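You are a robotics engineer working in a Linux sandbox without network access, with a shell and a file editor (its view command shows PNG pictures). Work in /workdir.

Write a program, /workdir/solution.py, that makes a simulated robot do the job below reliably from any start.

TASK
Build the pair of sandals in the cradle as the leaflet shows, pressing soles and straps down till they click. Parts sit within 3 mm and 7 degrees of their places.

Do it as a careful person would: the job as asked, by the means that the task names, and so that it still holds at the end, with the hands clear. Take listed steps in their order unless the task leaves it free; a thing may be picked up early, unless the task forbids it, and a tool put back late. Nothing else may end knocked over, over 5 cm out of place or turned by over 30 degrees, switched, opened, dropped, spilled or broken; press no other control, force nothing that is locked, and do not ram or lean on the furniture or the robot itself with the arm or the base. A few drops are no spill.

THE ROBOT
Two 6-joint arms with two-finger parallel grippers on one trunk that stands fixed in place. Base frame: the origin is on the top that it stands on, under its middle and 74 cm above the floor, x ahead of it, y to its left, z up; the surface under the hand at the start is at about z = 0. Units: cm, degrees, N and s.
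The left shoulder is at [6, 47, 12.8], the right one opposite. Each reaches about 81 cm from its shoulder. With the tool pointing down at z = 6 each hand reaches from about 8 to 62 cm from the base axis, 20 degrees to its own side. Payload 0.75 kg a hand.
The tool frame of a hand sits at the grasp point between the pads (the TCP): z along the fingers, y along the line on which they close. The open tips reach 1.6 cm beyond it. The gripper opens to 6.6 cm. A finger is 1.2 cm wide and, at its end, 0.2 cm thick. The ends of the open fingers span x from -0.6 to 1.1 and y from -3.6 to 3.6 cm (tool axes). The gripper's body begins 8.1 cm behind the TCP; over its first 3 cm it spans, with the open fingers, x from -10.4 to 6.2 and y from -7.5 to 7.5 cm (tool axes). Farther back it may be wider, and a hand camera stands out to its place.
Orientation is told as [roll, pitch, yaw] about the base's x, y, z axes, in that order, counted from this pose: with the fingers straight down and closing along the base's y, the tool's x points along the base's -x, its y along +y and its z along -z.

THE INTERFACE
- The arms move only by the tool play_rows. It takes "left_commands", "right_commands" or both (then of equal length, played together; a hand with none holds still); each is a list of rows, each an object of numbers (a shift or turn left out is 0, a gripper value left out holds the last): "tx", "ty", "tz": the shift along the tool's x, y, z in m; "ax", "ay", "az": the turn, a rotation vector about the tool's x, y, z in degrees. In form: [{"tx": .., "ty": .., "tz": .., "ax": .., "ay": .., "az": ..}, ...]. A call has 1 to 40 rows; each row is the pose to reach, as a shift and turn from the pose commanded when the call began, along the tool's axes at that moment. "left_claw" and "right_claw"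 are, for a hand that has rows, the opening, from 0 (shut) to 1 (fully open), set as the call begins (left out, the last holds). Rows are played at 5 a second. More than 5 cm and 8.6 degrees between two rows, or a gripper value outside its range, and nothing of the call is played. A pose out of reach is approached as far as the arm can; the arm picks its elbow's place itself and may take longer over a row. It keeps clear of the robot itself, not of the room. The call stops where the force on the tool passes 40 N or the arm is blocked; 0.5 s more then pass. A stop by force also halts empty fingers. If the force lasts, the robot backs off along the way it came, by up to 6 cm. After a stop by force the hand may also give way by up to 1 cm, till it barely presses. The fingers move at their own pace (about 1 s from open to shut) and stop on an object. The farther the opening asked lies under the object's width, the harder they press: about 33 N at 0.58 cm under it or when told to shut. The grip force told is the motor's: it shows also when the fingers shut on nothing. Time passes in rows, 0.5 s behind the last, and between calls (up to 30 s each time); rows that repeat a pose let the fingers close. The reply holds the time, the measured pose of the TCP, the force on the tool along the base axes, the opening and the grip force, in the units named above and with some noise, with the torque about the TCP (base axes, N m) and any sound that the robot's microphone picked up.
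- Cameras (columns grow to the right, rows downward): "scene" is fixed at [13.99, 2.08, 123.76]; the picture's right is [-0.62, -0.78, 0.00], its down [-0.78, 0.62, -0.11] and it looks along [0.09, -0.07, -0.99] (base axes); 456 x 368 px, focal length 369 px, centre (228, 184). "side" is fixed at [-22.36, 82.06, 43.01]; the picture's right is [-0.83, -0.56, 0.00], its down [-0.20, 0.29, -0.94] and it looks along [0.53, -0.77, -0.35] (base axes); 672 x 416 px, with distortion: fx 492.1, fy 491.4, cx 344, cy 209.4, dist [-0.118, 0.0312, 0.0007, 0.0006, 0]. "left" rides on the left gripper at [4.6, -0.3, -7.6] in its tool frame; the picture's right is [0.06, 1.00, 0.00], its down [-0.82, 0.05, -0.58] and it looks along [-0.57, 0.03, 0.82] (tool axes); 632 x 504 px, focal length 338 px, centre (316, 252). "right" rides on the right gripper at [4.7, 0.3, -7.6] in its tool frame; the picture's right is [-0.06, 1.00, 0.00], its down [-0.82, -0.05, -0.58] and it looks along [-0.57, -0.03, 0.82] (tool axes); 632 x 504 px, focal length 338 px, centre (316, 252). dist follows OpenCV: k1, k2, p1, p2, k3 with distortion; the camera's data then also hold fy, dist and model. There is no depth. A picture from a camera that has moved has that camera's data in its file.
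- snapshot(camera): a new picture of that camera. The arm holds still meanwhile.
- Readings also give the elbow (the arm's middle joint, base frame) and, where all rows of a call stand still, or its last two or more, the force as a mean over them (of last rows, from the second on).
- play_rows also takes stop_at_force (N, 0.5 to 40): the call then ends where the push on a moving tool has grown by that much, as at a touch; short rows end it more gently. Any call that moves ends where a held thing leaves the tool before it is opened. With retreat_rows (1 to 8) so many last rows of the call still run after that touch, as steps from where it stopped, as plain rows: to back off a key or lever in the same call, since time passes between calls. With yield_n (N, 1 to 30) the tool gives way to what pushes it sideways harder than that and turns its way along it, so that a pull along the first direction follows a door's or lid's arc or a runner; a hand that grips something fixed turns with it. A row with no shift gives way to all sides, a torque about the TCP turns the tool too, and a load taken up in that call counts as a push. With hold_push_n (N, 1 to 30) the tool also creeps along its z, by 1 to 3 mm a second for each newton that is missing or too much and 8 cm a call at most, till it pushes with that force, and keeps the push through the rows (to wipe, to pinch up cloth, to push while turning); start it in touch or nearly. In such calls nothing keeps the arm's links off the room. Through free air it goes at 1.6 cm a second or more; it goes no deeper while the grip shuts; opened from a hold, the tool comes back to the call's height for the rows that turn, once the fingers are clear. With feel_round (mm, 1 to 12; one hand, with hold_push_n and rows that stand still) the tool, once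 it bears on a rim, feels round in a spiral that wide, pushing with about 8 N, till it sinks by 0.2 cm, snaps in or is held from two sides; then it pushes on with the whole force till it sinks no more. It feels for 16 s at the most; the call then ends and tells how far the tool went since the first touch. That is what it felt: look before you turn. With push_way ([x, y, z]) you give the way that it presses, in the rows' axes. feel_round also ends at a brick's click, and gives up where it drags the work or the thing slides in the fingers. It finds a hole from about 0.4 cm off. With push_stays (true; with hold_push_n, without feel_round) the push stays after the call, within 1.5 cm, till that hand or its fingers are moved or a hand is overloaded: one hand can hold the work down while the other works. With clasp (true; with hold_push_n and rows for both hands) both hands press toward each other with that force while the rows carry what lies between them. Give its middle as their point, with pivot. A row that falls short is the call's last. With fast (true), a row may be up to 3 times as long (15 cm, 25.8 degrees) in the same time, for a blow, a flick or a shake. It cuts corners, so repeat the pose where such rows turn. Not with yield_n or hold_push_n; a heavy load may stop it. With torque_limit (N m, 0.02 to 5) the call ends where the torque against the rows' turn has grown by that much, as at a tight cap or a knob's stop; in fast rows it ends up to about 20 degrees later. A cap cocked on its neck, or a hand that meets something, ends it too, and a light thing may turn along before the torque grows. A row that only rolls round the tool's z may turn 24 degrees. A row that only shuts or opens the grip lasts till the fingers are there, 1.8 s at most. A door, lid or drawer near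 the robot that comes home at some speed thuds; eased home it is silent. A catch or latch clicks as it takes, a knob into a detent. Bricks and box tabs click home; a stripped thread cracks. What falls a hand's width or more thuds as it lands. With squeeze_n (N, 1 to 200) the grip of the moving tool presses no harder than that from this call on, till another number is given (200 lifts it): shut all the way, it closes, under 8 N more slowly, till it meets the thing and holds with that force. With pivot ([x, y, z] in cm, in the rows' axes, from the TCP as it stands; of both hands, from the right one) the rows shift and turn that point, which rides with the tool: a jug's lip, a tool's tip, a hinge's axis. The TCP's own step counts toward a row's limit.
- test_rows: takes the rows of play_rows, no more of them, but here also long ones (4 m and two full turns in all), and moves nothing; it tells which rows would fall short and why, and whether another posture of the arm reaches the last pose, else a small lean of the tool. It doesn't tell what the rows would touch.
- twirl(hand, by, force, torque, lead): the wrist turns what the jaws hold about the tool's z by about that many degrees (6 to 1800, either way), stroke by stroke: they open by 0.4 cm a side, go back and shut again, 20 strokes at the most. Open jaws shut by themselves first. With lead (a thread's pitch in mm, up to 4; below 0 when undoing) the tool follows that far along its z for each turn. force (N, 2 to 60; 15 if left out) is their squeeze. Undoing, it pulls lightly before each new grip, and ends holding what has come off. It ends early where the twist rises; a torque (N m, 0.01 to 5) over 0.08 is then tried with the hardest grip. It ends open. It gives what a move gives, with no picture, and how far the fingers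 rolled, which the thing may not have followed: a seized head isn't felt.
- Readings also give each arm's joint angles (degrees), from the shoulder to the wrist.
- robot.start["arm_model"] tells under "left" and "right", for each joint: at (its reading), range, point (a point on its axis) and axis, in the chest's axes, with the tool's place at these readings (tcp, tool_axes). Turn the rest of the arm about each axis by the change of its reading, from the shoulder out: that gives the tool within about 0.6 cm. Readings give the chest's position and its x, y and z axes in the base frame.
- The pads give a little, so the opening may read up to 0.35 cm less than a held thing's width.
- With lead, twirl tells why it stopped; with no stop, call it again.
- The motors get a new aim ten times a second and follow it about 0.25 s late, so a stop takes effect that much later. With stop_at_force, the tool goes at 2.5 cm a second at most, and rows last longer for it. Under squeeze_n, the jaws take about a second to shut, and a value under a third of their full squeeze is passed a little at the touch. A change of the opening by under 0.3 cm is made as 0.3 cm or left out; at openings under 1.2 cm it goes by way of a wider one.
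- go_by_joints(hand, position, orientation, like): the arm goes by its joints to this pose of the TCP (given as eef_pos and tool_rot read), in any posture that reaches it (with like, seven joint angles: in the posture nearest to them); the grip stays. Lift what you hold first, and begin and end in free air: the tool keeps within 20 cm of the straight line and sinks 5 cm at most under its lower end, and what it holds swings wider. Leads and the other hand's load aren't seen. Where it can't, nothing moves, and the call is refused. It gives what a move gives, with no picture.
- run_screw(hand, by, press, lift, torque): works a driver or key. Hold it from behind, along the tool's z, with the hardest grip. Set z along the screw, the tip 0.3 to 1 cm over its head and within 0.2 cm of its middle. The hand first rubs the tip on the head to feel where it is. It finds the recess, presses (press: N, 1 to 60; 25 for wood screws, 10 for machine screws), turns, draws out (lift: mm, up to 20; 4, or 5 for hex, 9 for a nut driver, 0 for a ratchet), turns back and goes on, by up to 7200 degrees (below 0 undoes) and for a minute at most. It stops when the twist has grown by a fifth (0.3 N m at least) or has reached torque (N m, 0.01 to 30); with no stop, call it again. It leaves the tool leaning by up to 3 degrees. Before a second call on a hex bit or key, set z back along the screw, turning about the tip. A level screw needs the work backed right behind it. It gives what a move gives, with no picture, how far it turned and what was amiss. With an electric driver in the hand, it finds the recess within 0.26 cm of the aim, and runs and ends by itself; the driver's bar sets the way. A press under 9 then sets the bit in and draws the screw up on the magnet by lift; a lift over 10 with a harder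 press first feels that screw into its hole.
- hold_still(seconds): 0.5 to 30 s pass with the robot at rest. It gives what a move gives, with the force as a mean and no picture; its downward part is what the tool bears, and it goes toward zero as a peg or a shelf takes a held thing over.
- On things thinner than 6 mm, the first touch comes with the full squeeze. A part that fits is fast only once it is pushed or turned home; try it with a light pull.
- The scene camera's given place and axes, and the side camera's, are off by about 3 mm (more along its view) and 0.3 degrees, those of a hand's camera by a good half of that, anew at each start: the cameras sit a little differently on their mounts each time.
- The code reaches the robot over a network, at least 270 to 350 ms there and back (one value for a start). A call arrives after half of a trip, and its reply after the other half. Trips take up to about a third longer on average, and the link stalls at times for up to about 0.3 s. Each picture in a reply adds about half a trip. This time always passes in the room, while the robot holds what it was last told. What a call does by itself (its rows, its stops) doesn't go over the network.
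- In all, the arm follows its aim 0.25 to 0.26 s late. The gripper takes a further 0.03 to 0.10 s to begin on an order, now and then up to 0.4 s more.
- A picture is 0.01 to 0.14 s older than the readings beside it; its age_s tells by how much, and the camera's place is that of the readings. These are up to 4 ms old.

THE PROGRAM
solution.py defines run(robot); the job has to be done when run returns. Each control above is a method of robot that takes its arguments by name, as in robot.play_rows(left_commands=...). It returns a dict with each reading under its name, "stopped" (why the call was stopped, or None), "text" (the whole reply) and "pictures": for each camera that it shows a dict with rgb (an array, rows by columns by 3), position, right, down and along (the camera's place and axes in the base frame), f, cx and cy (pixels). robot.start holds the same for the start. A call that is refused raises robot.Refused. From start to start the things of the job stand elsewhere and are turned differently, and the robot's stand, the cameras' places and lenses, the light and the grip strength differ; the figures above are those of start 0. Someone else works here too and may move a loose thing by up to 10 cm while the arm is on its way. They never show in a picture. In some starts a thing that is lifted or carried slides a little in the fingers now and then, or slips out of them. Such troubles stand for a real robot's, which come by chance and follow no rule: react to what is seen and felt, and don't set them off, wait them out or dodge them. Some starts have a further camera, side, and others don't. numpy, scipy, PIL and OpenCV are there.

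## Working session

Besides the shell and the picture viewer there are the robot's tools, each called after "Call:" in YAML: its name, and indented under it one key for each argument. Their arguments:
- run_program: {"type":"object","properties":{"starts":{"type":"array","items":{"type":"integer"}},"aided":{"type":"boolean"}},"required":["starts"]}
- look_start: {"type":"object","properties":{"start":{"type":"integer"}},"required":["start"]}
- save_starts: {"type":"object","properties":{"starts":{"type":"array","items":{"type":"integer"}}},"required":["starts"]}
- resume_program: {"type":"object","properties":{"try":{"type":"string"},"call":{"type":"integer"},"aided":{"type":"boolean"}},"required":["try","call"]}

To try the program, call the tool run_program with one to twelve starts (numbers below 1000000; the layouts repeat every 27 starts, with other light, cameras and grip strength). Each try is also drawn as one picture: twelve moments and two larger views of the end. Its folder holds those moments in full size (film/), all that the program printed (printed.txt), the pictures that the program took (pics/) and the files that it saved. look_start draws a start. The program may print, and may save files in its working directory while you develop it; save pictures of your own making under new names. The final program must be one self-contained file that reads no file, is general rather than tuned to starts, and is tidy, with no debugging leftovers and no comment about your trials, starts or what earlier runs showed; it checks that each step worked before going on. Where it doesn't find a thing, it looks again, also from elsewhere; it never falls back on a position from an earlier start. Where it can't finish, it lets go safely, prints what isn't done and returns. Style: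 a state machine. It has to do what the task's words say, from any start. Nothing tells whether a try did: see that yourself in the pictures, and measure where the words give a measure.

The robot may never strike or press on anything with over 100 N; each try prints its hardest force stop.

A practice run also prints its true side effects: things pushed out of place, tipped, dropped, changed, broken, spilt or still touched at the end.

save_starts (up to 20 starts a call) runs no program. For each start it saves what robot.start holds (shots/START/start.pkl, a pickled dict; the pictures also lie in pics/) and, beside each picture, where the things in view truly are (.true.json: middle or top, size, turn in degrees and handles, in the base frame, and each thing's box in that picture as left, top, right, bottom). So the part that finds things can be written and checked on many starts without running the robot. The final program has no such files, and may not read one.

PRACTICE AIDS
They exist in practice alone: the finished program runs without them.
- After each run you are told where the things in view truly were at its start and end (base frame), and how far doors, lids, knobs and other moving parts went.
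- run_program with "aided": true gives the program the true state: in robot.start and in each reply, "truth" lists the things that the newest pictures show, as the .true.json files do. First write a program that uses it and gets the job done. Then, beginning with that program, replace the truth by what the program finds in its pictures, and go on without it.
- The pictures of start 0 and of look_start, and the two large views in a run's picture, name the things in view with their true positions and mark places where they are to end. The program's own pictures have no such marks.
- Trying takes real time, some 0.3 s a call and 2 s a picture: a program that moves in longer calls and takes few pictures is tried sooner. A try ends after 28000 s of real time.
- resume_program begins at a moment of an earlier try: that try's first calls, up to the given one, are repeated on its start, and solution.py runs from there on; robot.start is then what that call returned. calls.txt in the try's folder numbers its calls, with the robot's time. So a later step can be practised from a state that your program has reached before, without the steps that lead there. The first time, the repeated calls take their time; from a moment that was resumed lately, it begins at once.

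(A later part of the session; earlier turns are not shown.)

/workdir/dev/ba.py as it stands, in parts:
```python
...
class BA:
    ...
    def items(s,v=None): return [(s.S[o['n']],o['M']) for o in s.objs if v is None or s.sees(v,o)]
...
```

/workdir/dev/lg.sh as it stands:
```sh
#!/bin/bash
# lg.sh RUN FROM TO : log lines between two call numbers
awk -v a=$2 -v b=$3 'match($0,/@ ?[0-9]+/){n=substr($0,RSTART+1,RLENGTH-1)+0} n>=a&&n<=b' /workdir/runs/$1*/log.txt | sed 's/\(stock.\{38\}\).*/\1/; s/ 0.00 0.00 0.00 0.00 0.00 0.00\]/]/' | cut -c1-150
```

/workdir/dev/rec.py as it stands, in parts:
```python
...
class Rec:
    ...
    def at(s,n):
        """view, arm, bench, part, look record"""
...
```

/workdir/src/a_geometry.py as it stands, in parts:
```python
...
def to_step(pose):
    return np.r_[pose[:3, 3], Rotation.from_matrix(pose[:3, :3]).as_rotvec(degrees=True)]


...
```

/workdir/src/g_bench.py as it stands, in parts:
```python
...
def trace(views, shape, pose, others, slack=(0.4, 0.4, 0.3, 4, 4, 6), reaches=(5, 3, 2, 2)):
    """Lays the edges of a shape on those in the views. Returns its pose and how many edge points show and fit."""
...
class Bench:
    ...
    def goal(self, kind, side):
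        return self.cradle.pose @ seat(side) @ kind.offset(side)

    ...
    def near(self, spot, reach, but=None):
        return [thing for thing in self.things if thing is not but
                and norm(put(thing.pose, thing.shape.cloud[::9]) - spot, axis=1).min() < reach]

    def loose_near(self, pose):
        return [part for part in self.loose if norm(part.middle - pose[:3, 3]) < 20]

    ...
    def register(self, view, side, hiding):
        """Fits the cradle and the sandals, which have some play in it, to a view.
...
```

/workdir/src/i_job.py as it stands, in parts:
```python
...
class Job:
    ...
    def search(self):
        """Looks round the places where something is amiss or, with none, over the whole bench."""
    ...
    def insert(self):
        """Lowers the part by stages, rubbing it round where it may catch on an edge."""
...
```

Call:
run_program:
  starts: [1,4]
  aided: true

```text
start 1: the program ran to its end; ended at 1965 s after 1096 calls; force stops 0; side effects: none; picture: runs/022_start1/film.png
truly, at the start (base frame, cm): left outsole middle [28.9, 14.8, 0.8], turned -5.0 degrees; heel cushion middle [50.4, 35.3, 0.8], turned -11.0 degrees; right outsole middle [29.1, -20.4, 0.8], turned -2.0 degrees; left cork midsole middle [25.6, 24.6, 0.9], turned 3.0 degrees; left footbed middle [26.3, 36.8, 0.4], turned -4.0 degrees; heel strap middle [53.5, 27.5, 0.9], turned -123.0 degrees; ankle strap middle [60.2, 34.9, 0.8], turned 133.0 degrees; middle strap middle [45.5, 5.0, 0.8], turned 48.0 degrees; toe strap middle [29.5, 50.6, 0.8], turned 64.0 degrees; right cork midsole middle [30.7, -30.7, 0.9], turned 0.0 degrees; right footbed middle [24.6, -41.3, 0.4], turned -12.0 degrees; heel strap middle [45.0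, -59.2, 0.9], turned 161.0 degrees; ankle strap middle [25.7, -39.5, 1.6], turned 77.0 degrees; middle strap middle [59.3, -37.7, 0.8], turned -137.0 degrees; toe strap middle [23.9, -52.4, 0.8], turned 8.0 degrees; sandal leaflet middle [62.4, -0.2, 13.3], turned -90.0 degrees
truly, at the end (base frame, cm): left outsole middle [32.2, 2.6, 2.0], turned 0.0 degrees; heel cushion middle [25.9, 2.7, 3.4], turned -123.0 degrees; right outsole middle [32.3, -8.6, 2.0], turned 0.0 degrees; heel cushion middle [26.0, -8.7, 3.4], turned -148.0 degrees; left cork midsole middle [32.2, 2.6, 3.0], turned 0.0 degrees; left footbed middle [32.2, 2.6, 3.9], turned -1.0 degrees; heel strap middle [26.4, 2.7, 5.1], turned 0.0 degrees; ankle strap middle [31.5, 2.8, 5.4], turned 179.0 degrees; middle strap middle [34.5, 2.7, 4.9], turned 179.0 degrees; toe strap middle [37.4, 2.4, 4.5], turned 180.0 degrees; right cork midsole middle [32.3, -8.6, 3.0], turned 0.0 degrees; right footbed middle [32.3, -8.6, 3.9], turned 0.0 degrees; heel strap middle [26.4, -8.7, 5.1], turned -1.0 degrees; ankle strap middle [31.6, -8.8, 5.4], turned -180.0 degrees; middle strap middle [34.5, -8.8, 4.9], turned -179.0 degrees; toe strap middle [37.4, -8.4, 4.5], turned -180.0 degrees
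Both sandals are built.
calls 1096 moves 27 troubles 2 1408s

start 4: the program ran to its end; ended at 2983 s after 1754 calls; force stops 2, the hardest at 47 N; side effects: none; picture: runs/022_start4/film.png
truly, at the start (base frame, cm): left outsole middle [16.1, 13.2, 0.8], turned 12.0 degrees; heel cushion middle [42.2, 27.0, 0.8], turned -40.0 degrees; right outsole middle [26.7, -25.9, 0.8], turned -85.0 degrees; heel cushion middle [52.3, -40.8, 0.8], turned 145.0 degrees; left cork midsole middle [29.3, 23.7, 0.9], turned -1.0 degrees; left footbed middle [21.7, 36.3, 0.4], turned -4.0 degrees; heel strap middle [9.6, 21.6, 0.9], turned 112.0 degrees; ankle strap middle [41.1, -22.1, 0.8], turned -21.0 degrees; middle strap middle [56.9, 23.6, 0.8], turned -119.0 degrees; toe strap middle [63.7, 39.8, 0.8], turned -67.0 degrees; right cork midsole middle [27.3, -53.9, 0.9], turned 28.0 degrees; right footbed middle [30.7, -40.6, 0.4], turned 0.0 degrees; heel strap middle [66.6, -38.7, 0.9], turned -132.0 degrees; ankle strap middle [15.0, -5.9, 0.8], turned 159.0 degrees; middle strap middle [36.7, 14.6, 0.8], turned 17.0 degrees; toe strap middle [44.9, -52.4, 0.8], turned -48.0 degrees
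truly, at the end (base frame, cm): left outsole middle [32.2, 2.6, 2.0], turned 0.0 degrees; heel cushion middle [26.0, 2.7, 3.4], turned -148.0 degrees; right outsole middle [32.1, -8.6, 2.2], turned -1.0 degrees; heel cushion middle [25.9, -8.6, 3.7], turned 52.0 degrees; left cork midsole middle [32.2, 2.6, 3.0], turned 0.0 degrees; left footbed middle [32.2, 2.6, 3.9], turned -1.0 degrees; heel strap middle [26.4, 2.8, 5.1], turned 0.0 degrees; ankle strap middle [31.5, -8.8, 5.6], turned 180.0 degrees; middle strap middle [34.5, 2.8, 4.9], turned 180.0 degrees; toe strap middle [37.4, 2.5, 4.5], turned 180.0 degrees; right cork midsole middle [32.2, -8.6, 3.2], turned 0.0 degrees; right footbed middle [32.2, -8.6, 4.0], turned 0.0 degrees; heel strap middle [26.3, -8.7, 5.4], turned 0.0 degrees; ankle strap middle [31.5, 2.8, 5.4], turned -180.0 degrees; middle strap middle [34.4, -8.8, 5.1], turned 180.0 degrees; toe strap middle [37.3, -8.5, 4.6], turned -179.0 degrees
Both sandals are built.
calls 1754 moves 25 troubles 4 2163s
```

```bash
cd /workdir; cat > dev/sm.py <<'E'
"""Summary of a run's log: one line per finished part."""
import sys,re,glob
for d in sorted(sum((glob.glob(f'/workdir/runs/{a}*') for a in sys.argv[1:] if a[0]!='-'),[])):
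    print('==',d.split('/')[-1]); last=0; ev=[]; F=None; ci=0
    for l in open(d+'/log.txt'):
        w=l.split()
        if not w: continue
        if w[0]=='MOVE':
            m=re.search(r'MOVE (.*?) -?1 at.* c([\d.]+) (\w).* (w[\d.]+)\S* (b\S+)',l); ev.append(f"{'aside:'+m[1][:3] if 'ASIDE' in l else 'go'}({m[3]} c{m[2]} {m[4]} {m[5]})")
        elif w[0]=='to' and not ev[-1].startswith('aside'): ev.append('->aside')
        elif w[0]=='TROUBLE': ev.append('!!'+' '.join(w[1:])[:64].replace('the ',''))
        elif w[0]=='insert': ev.append(f'ins{ci}'); ci=0
        elif w[0]=='aim': ci=0
        elif w[0]=='close_in': ci+=int(w[1])
        elif w[0]=='rub': ev.append('rub'+re.search(r'proud (\S+)',l)[1])
        elif w[0]=='in_place' and w[1]=='False': ev.append('OFF'+re.search(r'\[.*?\]',l)[0])
        elif w[0]=='held' and 'NONE' in l: ev.append('unseen')
        elif w[0]=='STOPPED' and 'force' in l: ev.append('FORCE')
        elif w[0]=='heard': ev.append(w[2])
        elif w[0]=='bear': F=float(re.search(r'(\S+)\]$',l.strip())[1]); nb=1
        elif w[0]=='DONE': n=int(w[-1]); print(f"{' '.join(w[1:-2])[:16]:16} @{n} +{n-last}",*ev,f'F{F:.0f}' if F else ''); last=n; ev=[]; F=None
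        elif w[0]=='Traceback' or 'Error' in w[0]: ev.append(l.strip()[:100])
    if ev: print('rest',*ev)
E
python3 dev/sm.py 022
```

```text
== 022_start1
outsole -1       @118 +118 go(r c2.0 w5.0 b0) ins6 rub0.05 
outsole 1        @144 +26 go(l c2.0 w5.0 b0) ins6 rub0.05 
cork midsole 1   @176 +32 go(l c2.0 w5.0 b0) ins3 rub0.14 snap F18
cork midsole -1  @242 +66 go(r c2.2 w5.0 b-14) ins27 rub0.20 snap F19
heel cushion -1  @273 +31 go(r c2.0 w2.3 b0) ins9 
heel cushion 1   @342 +69 go(l c3.3 w2.3 b-0) ins42 
footbed 1        @426 +84 go(l c2.0 w4.9 b0) ins48 rub0.16 snap F19
footbed -1       @484 +58 aside:ank(r c2.4 w0.3 b90) go(r c2.2 w4.9 b-14) ins6 rub0.18 snap F25
toe strap -1     @559 +75 aside:toe(r c4.2 w5.5 b90) aside:toe(r c4.6 w5.5 b105) aside:toe(r c4.6 w0.3 b90) aside:toe(r c4.1 w5.5 b105) go(r c2.0 w5.5 b48) ins18 snap F18
toe strap 1      @627 +68 aside:toe(l c4.1 w5.5 b105) go(l c2.0 w5.5 b48) ins15 snap F26
middle strap -1  @717 +90 aside:mid(l c4.8 w0.3 b75) unseen !!645 weigh_up middle strap isn't in fingers aside:mid(r c4.1 w5.3 b90) go(r c2.0 w5.3 b48) ins9 rub0.39 snap F28
middle strap 1   @820 +103 aside:mid(l c5.6 w0.3 b75) unseen !!746 weigh_up middle strap isn't in fingers aside:mid(l c4.8 w0.3 b90) go(l c2.0 w5.3 b48) ins6 snap F26
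ankle strap 1    @893 +73 go(l c1.5 w4.6 b54) ins42 snap F31
ankle strap -1   @924 +31 go(r c0.4 w4.6 b54) ins3 snap F24
heel strap -1    @1018 +94 aside:hee(r c6.3 w0.3 b-75) go(r c0.4 w4.3 b8) ins42 snap F20
heel strap 1     @1094 +76 go(l c0.5 w4.3 b-8) ins33 snap F22
== 022_start4
outsole -1       @223 +223 go(r c2.0 w5.0 b0) ins12 rub0.20 OFF[0.09 0.16 0.43] go(r c3.3 w5.0 b0) ins27 rub0.17 OFF[0.03 0.09 0.39] go(r c3.3 w5.0 b0) ins9 rub0.20 
outsole 1        @308 +85 go(l c2.1 w5.0 b-14) ins51 rub-0.16 
cork midsole 1   @369 +61 go(l c2.0 w5.0 b0) ins27 rub0.18 snap F18
cork midsole -1  @458 +89 go(r c2.2 w5.0 b-14) ins51 rub0.14 snap F9
heel cushion -1  @537 +79 go(r c2.0 w2.3 b0) ins39 rub0.40 !!522 inspect heel cushion doesn't show in its place 
heel cushion 1   @632 +95 go(l c2.3 w2.3 b0) !!540 approach heel cushion isn't where it was go(l c2.3 w2.3 b-0) ins57 
footbed 1        @677 +45 go(l c2.2 w4.9 b-14) ins6 rub0.14 snap F24
footbed -1       @759 +82 go(r c2.0 w4.9 b0) ins48 rub0.16 snap F18
toe strap -1     @1094 +335 go(r c4.3 w5.5 b42) ins30 ins51 ins66 FORCE OFF[0.17 0.04 0.75] ins57 FORCE OFF[0.60 0.22 0.86] ->aside go(r c2.0 w5.5 b48) ins6 snap F24
toe strap 1      @1189 +95 go(l c2.8 w5.5 b48) ins66 snap F12
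middle strap 1   @1305 +116 aside:mid(l c4.5 w0.3 b90) go(l c2.0 w5.3 b48) ins51 rub1.21 rub0.53 snap F18
middle strap -1  @1473 +168 aside:mid(l c4.3 w5.3 b90) go(l c2.2 w5.3 b48) ins72 snap F24
ankle strap -1   @1563 +90 aside:ank(r c2.6 w4.6 b90) aside:ank(r c2.6 w4.6 b105) go(r c0.4 w4.6 b48) ins6 snap F26
ankle strap 1    @1614 +51 go(r c0.4 w4.6 b54) ins24 snap F25
heel strap -1    @1677 +63 aside:hee(r c2.6 w4.3 b-75) go(r c0.4 w4.3 b-8) ins3 snap F24
heel strap 1     @1752 +75 go(l c0.5 w4.3 b-8) ins42 snap F27
```

View /workdir/runs/022_start4/film.png

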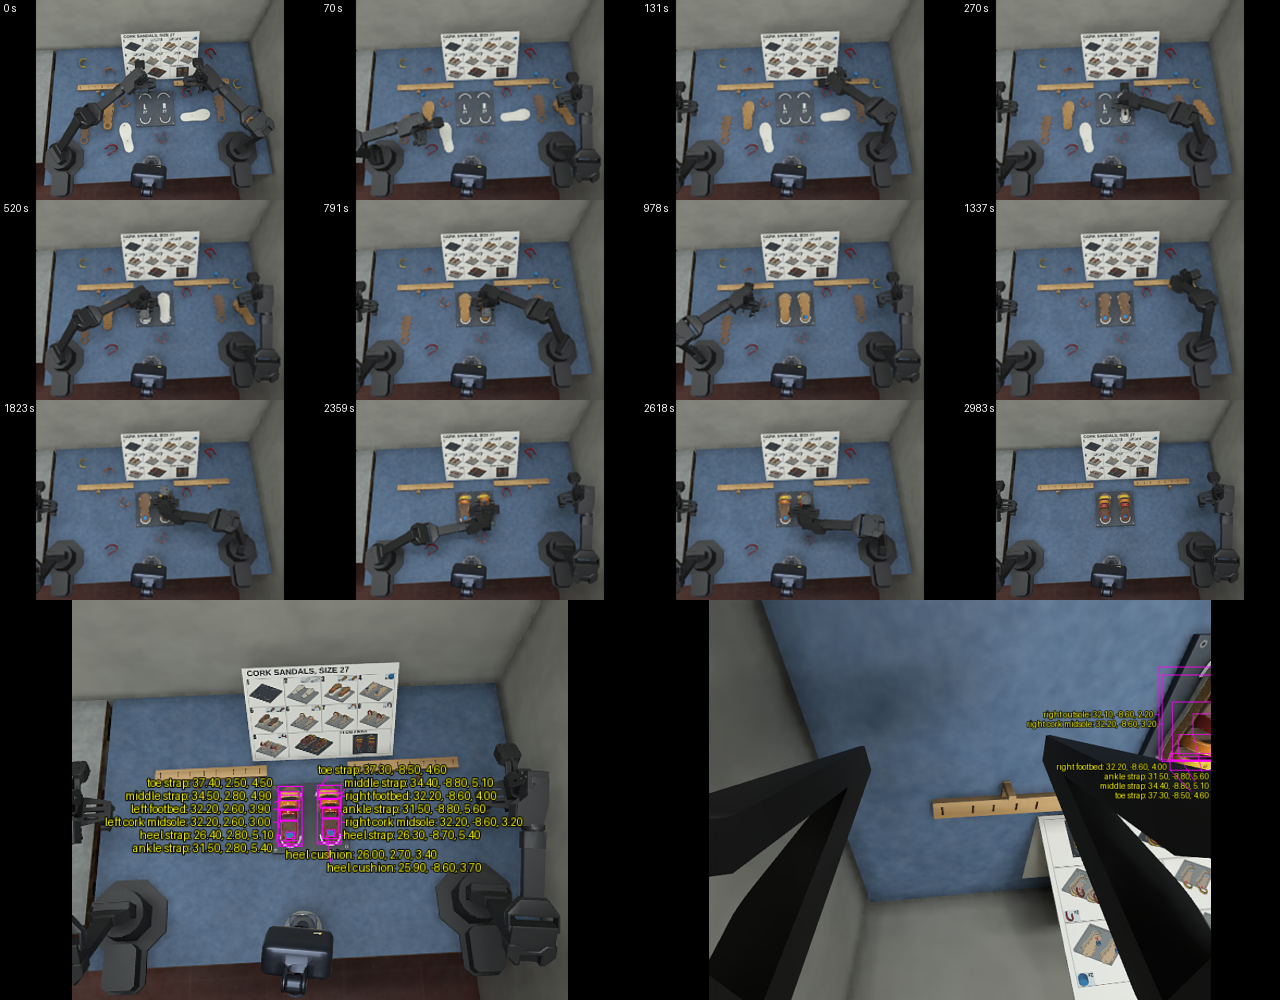

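```bash
cd /workdir; dev/lg.sh 022_start4 105 225 | grep -vE "confirm|approach|take|weigh" | cut -c1-125 | head -52
```

```text
    held 120 [0.09 -0.03 -0.00 0.81 0.52 0.22] [118 118] sq -0.058 op 4.03 truth d=[0.51 0.78 0.03] yaw -85.0 tilt 0
  aim @121 155s
    held 122 [-0.00 0.00 0.01 -0.26 0.02 0.04] [118 115] sq -0.058 op 4.03 truth d=[0.26 0.59 -0.08] yaw 0.0 tilt 1
    register 122 [-0.10 0.09 -0.02 -0.18 -0.35 -0.02] [99 75]
    close_in 12 [-0.04 0.05 0.21] rot [0.1 -0.0 -0.0]
    held 135 [-0.00 -0.00 0.01 -0.17 0.24 0.02] [118 118] sq -0.056 op 4.03 truth d=[0.24 0.49 -0.06] yaw 0.0 tilt 1
    register 135 [-0.02 0.08 -0.08 -0.32 -0.34 -0.08] [130 104]
  insert @135 169s
    sink 136 1.09 went [0.08 -0.01 -0.88] F [1.7, 2.7, 8.4] proud 0.22
    rub 137 went [-0.02 0.03 -0.02] F [1.3, 3.8, -0.6] proud 0.20 op 3.99
  inspect @140 177s
    register 141 [-0.10 0.13 -0.07 -0.31 -0.36 -0.04] [256 188]
    in_place False [0.09 0.16 0.43] [0.07 0.12 0.31 1.39 -1.32 0.24] [132 132]
MOVE outsole -1 at [33 -8 2] c3.3 right w5.0+1.6 b0 q [58 27 91 -5 63 60] > [58 28 89 -5 65 60] 
    close_in 3 [-0.01 -0.09 0.01] rot [-0.1 0.0 -0.2]
    sink 148 1.73 went [0.18 -0.04 -1.80] F [0.6, 1.8, 3.2] 
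    held 151 [0.17 -0.03 -0.03 -1.74 -0.56 -1.24] [48 15] sq -0.025 op 4.03 truth d=[0.19 0.62 0.11] yaw 1.0 tilt 0
  aim @152 189s
    held 153 [0.08 0.00 -0.07 -1.12 0.08 -0.04] [57 15] sq 0.001 op 3.99 truth d=[0.14 0.62 0.39] yaw 0.0 tilt 4
    register 153 [0.04 0.11 0.01 -0.04 -0.13 -0.16] [104  72]
    close_in 9 [-0.00 0.01 0.06] rot [0.0 -0.1 0.1]
    held 163 [-0.04 -0.04 0.33 3.84 -0.41 0.50] [118 118] sq -0.053 op 3.99 truth d=[0.15 0.55 -0.07] yaw 0.0 tilt 4
    register 163 [-0.04 0.08 -0.08 -0.33 -0.42 -0.07] [146 111]
    close_in 9 [0.03 -0.02 -0.13] rot [0.1 -0.2 -0.1]
    held 173 [-0.09 0.00 0.07 0.68 -0.37 -0.02] [119 118] sq -0.048 op 3.99 truth d=[0.32 0.53 -0.09] yaw 0.0 tilt 1
    register 173 [-0.05 0.08 -0.07 -0.33 -0.38 -0.05] [142 110]
    close_in 9 [0.03 0.02 0.13] rot [0.1 0.0 -0.1]
    held 183 [0.02 -0.00 -0.02 -0.10 0.28 0.02] [119 118] sq -0.049 op 3.99 truth d=[0.22 0.56 -0.05] yaw 0.0 tilt 1
    register 183 [-0.03 0.08 -0.07 -0.31 -0.36 -0.08] [139 106]
  insert @183 219s
    sink 184 0.99 went [0.01 0.03 -0.76] F [-0.3, -0.5, 9.3] proud 0.24
    rub 185 went [-0.09 0.02 -0.08] F [2.0, 5.8, 1.7] proud 0.17 op 4.03
  inspect @188 228s
    register 189 [-0.10 0.13 -0.05 -0.34 -0.38 -0.03] [270 197]
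    in_place False [0.03 0.09 0.39] [0.03 0.09 0.29 1.41 -1.19 0.03] [131 130]
MOVE outsole -1 at [33 -8 2] c3.3 right w5.0+1.6 b0 q [58 27 91 -5 63 61] > [58 28 89 -5 65 60] 
    close_in 9 [-0.09 0.00 0.00] rot [0.0 -0.2 0.1]
    sink 202 1.69 went [0.14 -0.00 -1.79] F [0.7, 1.4, 3.1] 
    held 205 [0.10 -0.05 0.13 0.78 1.05 -0.47] [120 120] sq -0.053 op 3.99 truth d=[0.21 0.53 -0.12] yaw 1.0 tilt 0
  aim @206 245s
    held 207 [-0.05 -0.00 0.03 0.13 0.04 -0.02] [121 121] sq -0.050 op 3.99 truth d=[0.29 0.62 -0.10] yaw 1.0 tilt 1
    register 207 [-0.08 0.10 -0.08 -0.13 -0.35 -0.05] [111  90]
    close_in 9 [0.01 -0.03 -0.06] rot [-0.2 -0.2 0.2]
    held 217 [0.03 0.00 0.01 0.08 0.05 -0.00] [121 120] sq -0.049 op 3.99 truth d=[0.27 0.53 -0.08] yaw 0.0 tilt 0
    register 217 [-0.02 0.07 -0.09 -0.35 -0.34 -0.09] [139 109]
  insert @217 256s
    sink 218 0.78 went [0.01 0.00 -0.57] F [-1.9, -0.1, 5.9] proud 0.21
    rub 219 went [-0.04 0.24 -0.01] F [4.1, 8.5, -0.1] proud 0.20 op 3.99
  inspect @222 264s
    register 223 [-0.09 0.09 -0.07 -0.35 -0.37 -0.07] [268 233]
    in_place True [0.08 0.09 0.05] [-0.08 0.07 0.11 0.57 -0.10 -0.11] [132 127]
  press @223 265s
```

```bash
cd /workdir; cat > /tmp/v.py <<'E'
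import sys,re,time; sys.path.insert(0,'/workdir/dev')
from rec import *
for run in ('020_start1','020_start4','021_start1','021_start4','022_start1','022_start4'):
    R=Rec(run)
    for n,L in R.looks.items():
        if L['state']=='inspect' and L['part'][0]==0:
            v,a,B,part,L=R.at(n); s=L['side']; v.camera=inv(B.register(v,s,B.loose_near(part.pose)))@v.camera; part.pose=B.goal(part.kind,s)
            pose,c=trace([v],part.shape,part.pose,B.near(part.middle,14,part),(0.2,0.2,0.3,3,3,2),(12,8,5,3,2))
            t=[t for t in L['truth'] if t['name']=={1:'left',-1:'right'}[s]+' outsole'][0]
            print(run,n,s,to_step(inv(part.pose)@pose),c,t['centre'],t['tilt'])
E
python3 /tmp/v.py
```

```text
020_start1 120 -1 [-0.13  0.03  0.12 -0.42 -0.01  0.3 ] [148 142] [32.2, -8.5, 2.0] 0
020_start1 151 1 [ 0.   -0.06  0.27 -1.2  -1.32 -0.02] [133 131] [32.3, 2.5, 2.2] 2
020_start4 118 -1 [ 0.25  0.01  0.35 -0.02 -1.95 -0.16] [132 131] [32.5, -8.5, 2.3] 2
020_start4 198 1 [ 0.06 -0.11  0.33 -1.77 -1.04 -0.25] [145 144] [32.3, 2.5, 2.2] 2
021_start1 117 -1 [-0.11 -0.01  0.06  1.05  0.94  0.17] [96 84] [32.2, -8.6, 2.0] 0
021_start1 141 1 [-0.1  -0.03  0.12 -0.71 -0.11  0.07] [132 123] [32.2, 2.5, 2.0] 0
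021_start4 151 -1 [-0.09  0.05  0.1   0.23 -0.21  0.03] [127 122] [32.2, -8.5, 2.0] 0
021_start4 200 1 [-0.02 -0.04  0.08 -1.08  0.15  0.11] [92 86] [32.2, 2.5, 2.0] 0
022_start1 118 -1 [-0.11  0.05  0.09  0.4  -0.24 -0.11] [134 128] [32.2, -8.5, 2.0] 0
022_start1 144 1 [-0.11 -0.03  0.11 -0.64 -0.23  0.09] [133 126] [32.2, 2.5, 2.0] 0
022_start4 141 -1 [ 0.07  0.12  0.31  1.39 -1.32  0.24] [132 132] [32.3, -8.5, 2.2] 2
022_start4 189 -1 [ 0.03  0.09  0.29  1.41 -1.19  0.03] [131 130] [32.3, -8.5, 2.2] 2
022_start4 223 -1 [-0.08  0.07  0.11  0.57 -0.1  -0.11] [132 127] [32.2, -8.5, 2.0] 0
022_start4 308 1 [-0.02  0.01  0.08 -0.81  0.32 -0.01] [90 82] [32.2, 2.6, 2.0] 0
```

```bash
cd /workdir; wc -l src/*.py dev/*.py; ls
```

```text
    86 src/a_geometry.py
   281 src/b_shapes.py
   222 src/c_vision.py
   207 src/d_arm.py
   187 src/e_kinds.py
   127 src/e_room.py
   151 src/f_sight.py
   350 src/g_bench.py
   165 src/h_plan.py
   409 src/i_job.py
    86 dev/arm.py
   124 dev/ba.py
    23 dev/ba1.py
    14 dev/ba2.py
    43 dev/ba3.py
    23 dev/ba4.py
     5 dev/build.py
    16 dev/col0.py
    59 dev/collect.py
    12 dev/crop.py
    33 dev/data.py
   105 dev/devrun.py
     4 dev/ed.py
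   121 dev/eng.py
    13 dev/fing.py
    53 dev/fing2.py
    21 dev/fr.py
    26 dev/furn.py
    17 dev/hy.py
    26 dev/init.py
    85 dev/kin.py
    73 dev/mod.py
    26 dev/plan.py
    19 dev/reach.py
    37 dev/rec.py
    15 dev/rect.py
    31 dev/rig.py
     6 dev/scenes.py
    12 dev/sheet.py
    23 dev/sm.py
    18 dev/stiff.py
    16 dev/stock.py
  3370 total
dev
pics
runs
shots
solution.py
src
start0
tab.py
```

```bash
cd /workdir; cat src/i_job.py
```

```text
from h_plan import *
# ----------------------------------------------------------- the state machine

MOST_TROUBLES, MOST_MOVES = 30, 70


class Job:
    """Each state does one step and returns the next state."""

    def __init__(self, robot):
        self.link = Link(robot)
        self.arms = [Hand(self.link, "left"), Hand(self.link, "right")]
        self.arm = None  # the one that is out of its parking place
        self.bench, self.calibrated = None, False
        self.move, self.hold = None, None  # the move under way, and its part's pose in the tool's axes while it is held
        self.views, self.suspects = [], []  # the looks at a part before it is taken; places where something is amiss
        self.seated = None  # the tool's pose with the held part in its place
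        self.troubles, self.moves, self.surveys, self.clicks = [], 0, 0, 0
        self.attempts, self.doubts, self.presses = 0, 0, 0  # failures with the part at hand: to seat it, to see it, to make it click
        self.unheard = []  # the parts that lie in their places but were not heard to click

    def run(self):
        state = self.set_up
        while state:
            try:
                state = state()
            except Trouble as trouble:
                self.troubles.append(str(trouble))
                if len(self.troubles) > MOST_TROUBLES + 3:
                    break
                state = self.recover if len(self.troubles) < MOST_TROUBLES else self.finish
        self.report()

    def report(self):
        built = [(part.kind, part.side) for part in self.bench.built] if self.bench else []
        missing = [f"{name} {kind.name}" for kind in KINDS for side, name in ((1, "left"), (-1, "right")) if (kind, side) not in built]
        missing += [f"the click of a {part.kind.name}" for part in self.unheard]
        print(f"Not done: {', '.join(missing)}. Last trouble: {self.troubles[-1]}." if missing else "Both sandals are built.")

    # ---- moving about

    @property
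    def clicked(self):
        return self.link.clicks > self.clicks

    def cargo(self):
        if self.hold is None:
            return NOTHING
        cloud = self.move.part.shape.cloud
        return put(self.hold, cloud[::len(cloud) // 250 + 1])

    def obstacles(self, arm, floor=0):
        if not self.calibrated:
            return Obstacles(arm, self.bench.room, [], 5, 3)
        return self.bench.obstacles(arm, floor=floor)

    def travel(self, arm, posture, opening=None, floor=0):
        """Takes an arm round the obstacles to a posture, after parking the other."""
        if self.arm not in (arm, None):
            self.park()
        self.arm = arm
        widest = max(arm.reading("opening"), opening or 0)
        arm.follow(self.obstacles(arm, floor).route(arm.posture, posture, widest, self.cargo()), opening)

    def rise(self, least, floor=0):
        """Lifts the hand straight up till it is clear, as far as the arm reaches."""
        arm = self.arm
        poses = raised(arm.pose, np.arange(1, 11.0))
        postures = arm.solve(poses)
        costs = self.obstacles(arm, floor).crowding(postures, arm.reading("opening"), self.cargo()).clip(0, 9)
        costs += 0.1 * np.arange(10) + 3 * (least - np.arange(1, 11)).clip(0)
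        reached = np.cumprod(((postures > LOWEST) & (postures < HIGHEST)).all(1)) > 0
        if reached.any():
            arm.line(poses[costs[reached].argmin()], 0.8)

    def park(self):
        self.travel(self.arm, PARK, 6.6)
        self.arm = None

    def look_from(self, arm, postures):
        views = []
        for posture in tour(arm.posture, postures):
            self.travel(arm, posture, 6.6, 6)
            views.append(arm.look())
        return views

    def look_over(self, spots, height):
        """Views of the spots, each taken by the arm on its side."""
        views = []
        for arm in sorted(self.arms, key=lambda arm: arm is not self.arm):
            own = spots[(spots[:, Y] - self.bench.cradle.middle[Y]) * arm.side > 0]
            views += self.look_from(arm, arm.wide_views(own, self.obstacles(arm, 6), self.bench.leaflet, height))
        return views

    # ---- getting to know the bench

    def set_up(self):
        for arm in self.arms:
            fit = arm.mount(self.link.robot.start["pictures"][arm.hand])
            arm.anchor()
            arm.follow([PARK], 6.6)
            if fit < 0.6:
                arm.mount(self.link.call("snapshot", camera=arm.hand)["pictures"][arm.hand])
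        return self.find_cradle

    def find_cradle(self):
        for swing in (0, 25, -15):
            for arm in self.arms:
                arm.follow([PARK + [swing * max(arm.side, 0), -abs(swing), 0, 0, 0, 0]])
            try:
                self.bench = Bench(find_fixtures(View(self.link.call("snapshot", camera="scene")["pictures"]["scene"])))
                return self.calibrate
            except Trouble as trouble:
                self.troubles.append(str(trouble))
        return self.finish

    def calibrate(self):
        """Looks at the fixtures and over the whole bench, and learns from that where the hands truly are."""
        bench, close, wide, more = self.bench, [], [], len(self.troubles)
        for arm, rack in zip(self.arms, bench.racks):
            obstacles, spots = self.obstacles(arm), bench.spots()
            close += self.look_from(arm, [*arm.close_views(bench.cradle, 6 + more, obstacles), *arm.close_views(rack, 3 + more, obstacles)])
            views = self.look_over(spots[(spots[:, Y] - bench.cradle.middle[Y]) * arm.side > 0], 24)
            arm.tint = bench_tint(views)
            wide += views
        if not calibrate(self.arms, close, wide, [bench.cradle, *bench.racks]):
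            raise Trouble("the hands' pictures of the cradle don't agree")
        self.bench, self.calibrated = Bench([bench.cradle, *bench.racks, bench.leaflet]), True
        self.bench.take_stock(close + wide)
        return self.choose

    def search(self):
        """Looks round the places where something is amiss or, with none, over the whole bench."""
        spots = self.bench.spots(self.suspects, 14) if self.suspects else self.bench.spots()
        self.surveys += not self.suspects
        self.suspects = []
        if self.arm:
            self.rise(2, 6)
        self.bench.take_stock(self.look_over(spots, (24, 17, 21)[(self.surveys + len(self.troubles)) % 3]))
        return self.choose

    def choose(self):
        """Picks the next move, in the order of the leaflet."""
        bench, kind = self.bench, self.bench.due
        if kind is None:
            return self.finish
        parts = sorted(bench.of(kind, bench.loose), key=lambda part: -bench.side_for(part) * (self.arm.side if self.arm else 1))
        for part in parts:
            for side in (1, -1):
                if bench.in_place(part, side) and (side == part.side or not kind.handed) and not self.presses:
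                    self.move = Move(0, self.arm, part, None, part.pose, side, True)
                    return self.press
        self.move, self.moves = next(filter(None, (next_move(bench, self.arms, part) for part in parts)), None), self.moves + 1
        if self.move and self.moves <= MOST_MOVES:
            return self.approach
        self.troubles.append(f"no hand gets the {kind.name} built in" if parts else f"a {kind.name} isn't to be found")
        if self.surveys > 3 or self.moves > MOST_MOVES:
            return self.finish
        for part in parts:
            bench.loose.remove(part)
        return self.search

    # ---- taking a part

    def pick_pose(self):
        return self.move.part.grounded @ self.move.grasp.pose

    def see_part(self):
        """Looks at the part that is to be taken. Tells whether the planned move still suits it."""
        part, before = self.move.part, self.pick_pose()
        self.views.append(self.arm.look())
        self.bench.read(self.views[-1])
        if not self.bench.confirm(part, self.views, min(0.06 * self.doubts, 0.2)):
            self.doubts += 1
            self.lose_track(f"the {part.kind.name} isn't where it was")
        distance, angle = apart(before, self.pick_pose())
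        return distance < 0.8 and angle < 8

    def lose_track(self, why):
        part, self.hold = self.move.part, None
        if part in self.bench.loose:
            self.bench.loose.remove(part)
        self.suspects.append(part.middle)
        raise Trouble(why)

    def approach(self):
        arm, opening = self.move.arm, self.move.grasp.opening
        self.travel(arm, self.obstacles(arm).vantage(self.pick_pose(), opening), opening)
        self.views = []
        return self.take if self.see_part() else self.choose

    def take(self):
        arm, grasp = self.arm, self.move.grasp
        room = (grasp.opening - grasp.width) / 2
        for _ in range(2):
            arm.close_in(raised(self.pick_pose(), POISE), PAD, 0.1)
            self.views = self.views[:1]
            if not self.see_part():
                self.rise(2)
                return self.choose
            miss = put(arm.tool(self.views[-1].posture), PAD) - put(self.pick_pose(), PAD)
            if norm(miss[:2]) < 0.25 * room + 0.03:
                break
        arm.sink(miss[Z] - 0.05)
        arm.grip(0, self.move.part.kind.squeeze)
        if not self.fingers_agree():
            self.lose_track(f"the fingers didn't close on the {self.move.part.kind.name}")
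        self.bench.loose.remove(self.move.part)
        self.hold = shift(*(put(inv(arm.pose) @ self.pick_pose(), PAD) - PAD) * [1, 0, 1]) @ inv(grasp.closed.pose)
        self.attempts, self.doubts, self.clicks = 0, 0, self.link.clicks
        self.rise(3)
        return self.weigh_up

    def fingers_agree(self):
        width = self.move.grasp.width
        return 0.6 * width - 0.5 < self.arm.reading("opening") < width + 0.6

    def see_held(self, view, others=()):
        """Brings the hold up to date. Tells whether the part shows clearly; if it doesn't, the fingers must feel it."""
        part = self.move.part
        hold = fit_held(view, part, self.hold, self.move.grasp.width, others) if self.fingers_agree() else None
        if hold is not None:
            self.hold = hold
        part.pose = self.arm.pose @ self.hold
        if hold is None and self.arm.reading("opening") < 0.6:
            self.lose_track(f"the {part.kind.name} isn't in the fingers")
        return hold is not None

    def weigh_up(self):
        """Sees how the part sits in the fingers, and decides where it can go from that hold."""
        move = self.move
        seen = self.see_held(self.arm.look())
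        takes = {self.arm: replace(move.grasp, pose=inv(self.hold), cost=0, skew=0)[None]}
        planner = Planner(self.bench, self.arms, move.part, move.side)
        self.attempts += 1
        onward = planner.build_in(takes, 0.25) if move.builds and seen and self.attempts < 6 else None
        onward = onward or planner.lay_aside(takes, 0.25, move.clear_of)
        if onward is None:
            raise Trouble(f"there is no place to put the {move.part.kind.name}")
        self.move = onward
        return self.carry

    def carry(self):
        move, arm = self.move, self.arm
        self.travel(arm, arm.solve(raised(move.target @ inv(self.hold), HOVER)))
        return self.aim if move.builds else self.set_down

    def slid(self):
        """Whether the part sits otherwise in the fingers than the move was planned for."""
        distance, angle = apart(self.move.grasp.pose @ shift(*PAD), inv(self.hold) @ shift(*PAD))
        return distance > 0.35 or angle > 5

    def let_go(self):
        self.arm.relax()
        self.arm.grip(self.move.grasp.release)
        self.hold = None
        self.rise(3)

    def set_down(self):
        move, arm = self.move, self.arm
        self.see_held(arm.look())
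        if self.slid():
            return self.weigh_up
        tool = move.target @ inv(self.hold)
        arm.sink(1 + arm.close_in(raised(tool, 1), PAD, 0.3)[Z])
        move.part.pose, move.part.moves = move.target, move.part.moves + 1
        self.bench.loose.append(move.part)
        self.let_go()
        return self.choose

    # ---- building it in

    def aim(self):
        """Brings the part to just above its place, as the hand's camera sees the two."""
        move, arm, kind = self.move, self.arm, self.move.part.kind
        for attempt in range(5):
            view = arm.look()
            if not self.see_held(view) or self.slid():
                self.rise(1)
                return self.weigh_up
            error = self.bench.register(view, move.side, [move.part, *self.bench.loose_near(move.target)])
            goal = self.bench.goal(kind, move.side)
            turn = min(kind.turns, key=lambda turn: apart(goal @ turn, move.target)[1])
            self.seated = error @ goal @ turn @ inv(self.hold)
            feet = put(self.hold, put(inv(turn), grid([-6, 6] if kind.handed else [0], [0], [0])))
            miss = put(arm.tool(view.posture), feet) - put(self.seated, feet)
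            if attempt and norm(miss[:, :2], axis=1).max() < 0.06 + 0.02 * attempt + 0.06 * kind.handed:
                break
            arm.close_in(raised(self.seated, kind.entry + 0.35), feet.mean(0), 0.04)
        return self.insert

    def proud(self):
        """How far the held part would still be above its place if it hadn't slid in the fingers."""
        foot = self.hold[:3, 3]
        return (put(self.arm.pose, foot) - put(self.seated, foot))[Z]

    def insert(self):
        """Lowers the part by stages, rubbing it round where it may catch on an edge."""
        kind, height = self.move.part.kind, self.proud()
        for lower, radius in kind.stages:
            self.arm.sink(height - lower)
            height = lower
            if kind.handed or self.proud() > height + 0.2 and radius:
                self.arm.rub(raised(self.seated, height - 0.1), radius)
            if self.proud() > height + 0.5 and not self.clicked:
                self.rise(3)
                return self.weigh_up
        return self.push if kind.paint in STRAP_PAINTS else self.release

    def press_down(self, point, firmly):
        """Pushes till the part clicks, the robot stops, or the hand has gone deeper than the part can."""
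        floor = put(self.arm.pose, point)[Z] - 0.9
        try:
            for force, rows in [(8, 3), (8, 3), (12, 3), (26, 3)] if firmly else [(6, 3)] * 8:
                if self.clicked or put(self.arm.pose, point)[Z] < floor:
                    break
                self.arm.bear_down(point, force, rows)
        except Stopped:
            pass
        self.arm.relax()

    def push(self):
        self.arm.grip(0)
        self.press_down(PAD, self.attempts > 2)
        if not self.clicked:
            if not self.see_held(self.arm.look(), self.bench.built) or not self.bench.in_place(self.move.part, self.move.side, 0.15):
                self.rise(3)
                return self.weigh_up
        return self.release

    def release(self):
        part = self.move.part
        part.pose = self.bench.goal(part.kind, self.move.side)
        self.bench.loose.append(part)
        self.let_go()
        return self.tick_off if self.clicked else self.inspect

    def inspect(self):
        """Checks by sight that the part lies in its place."""
        part = self.move.part
        view = self.arm.look()
        view.camera = inv(self.bench.register(view, self.move.side, self.bench.loose_near(part.pose))) @ view.camera
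        part.pose, counts = trace([view], part.shape, part.pose, self.bench.near(part.middle, 14, part),
                                  np.multiply((0.2, 0.2, 0.3, 3, 3, 2), part.kind.distinct), (12, 8, 5, 3, 2))
        if not well_fitted(counts):
            self.lose_track(f"the {part.kind.name} doesn't show in its place")
        if self.bench.in_place(part, self.move.side):
            return self.press
        self.troubles.append(f"the {part.kind.name} doesn't lie in its place")
        return self.choose

    def press(self):
        """Presses a part that lies in its place with the shut fingertips till it clicks."""
        kind, side = self.move.part.kind, self.move.side
        for firmly, (x, y, z) in itertools.product((False, True), kind.presses):
            if self.clicked:
                break
            arm, tool = plan_press(self.bench, self.arms, self.bench.goal(kind, side) @ shift(x, y * side, z + 0.15), self.arm)
            self.travel(arm, arm.solve(raised(tool, HOVER)), 0)
            arm.sink(0.7 + arm.close_in(raised(tool, 0.7), TIP, 0.12)[Z])
            self.press_down(TIP, firmly)
            self.rise(2)
        if kind.presses and not self.clicked:
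            self.presses += 1
            if self.presses < 3:
                self.lose_track(f"the {kind.name} doesn't click")
            self.unheard.append(self.move.part)
        return self.tick_off

    def tick_off(self):
        part, side = self.move.part, self.move.side
        self.bench.loose.remove(part)
        part.side, part.pose = side, self.bench.goal(part.kind, side)
        self.bench.built.append(part)
        self.clicks, self.presses = self.link.clicks, 0
        return self.choose

    # ---- when something goes wrong, and the end

    def recover(self):
        """Gets the hand clear, and finds out what became of the part."""
        arm = self.arm
        if self.bench is None:
            return self.set_up
        if arm:
            arm.relax()
            if self.hold is None:
                self.suspects.append(arm.pose[:3, 3])
                arm.grip(min(arm.reading("opening") + 1.5, 6.6))
            self.rise(2)
            arm.anchor()
        if not self.calibrated:
            self.suspects = []
            return self.calibrate
        return self.search if self.hold is None else self.weigh_up

    def finish(self):
        """Lets go of what is still held, near the bench, and parks the arm."""
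        if self.hold is not None:
            points = put(self.arm.pose, np.r_[self.cargo(), fingers(FINGERTIP, self.arm.reading("opening"))])
            below = height_map(np.concatenate([thing.cloud for thing in self.bench.things]))[cells_of(points)]
            self.arm.sink((points[:, Z] - below).min())
            self.let_go()
        if self.arm:
            self.park()


def run(robot):
    Job(robot).run()
```

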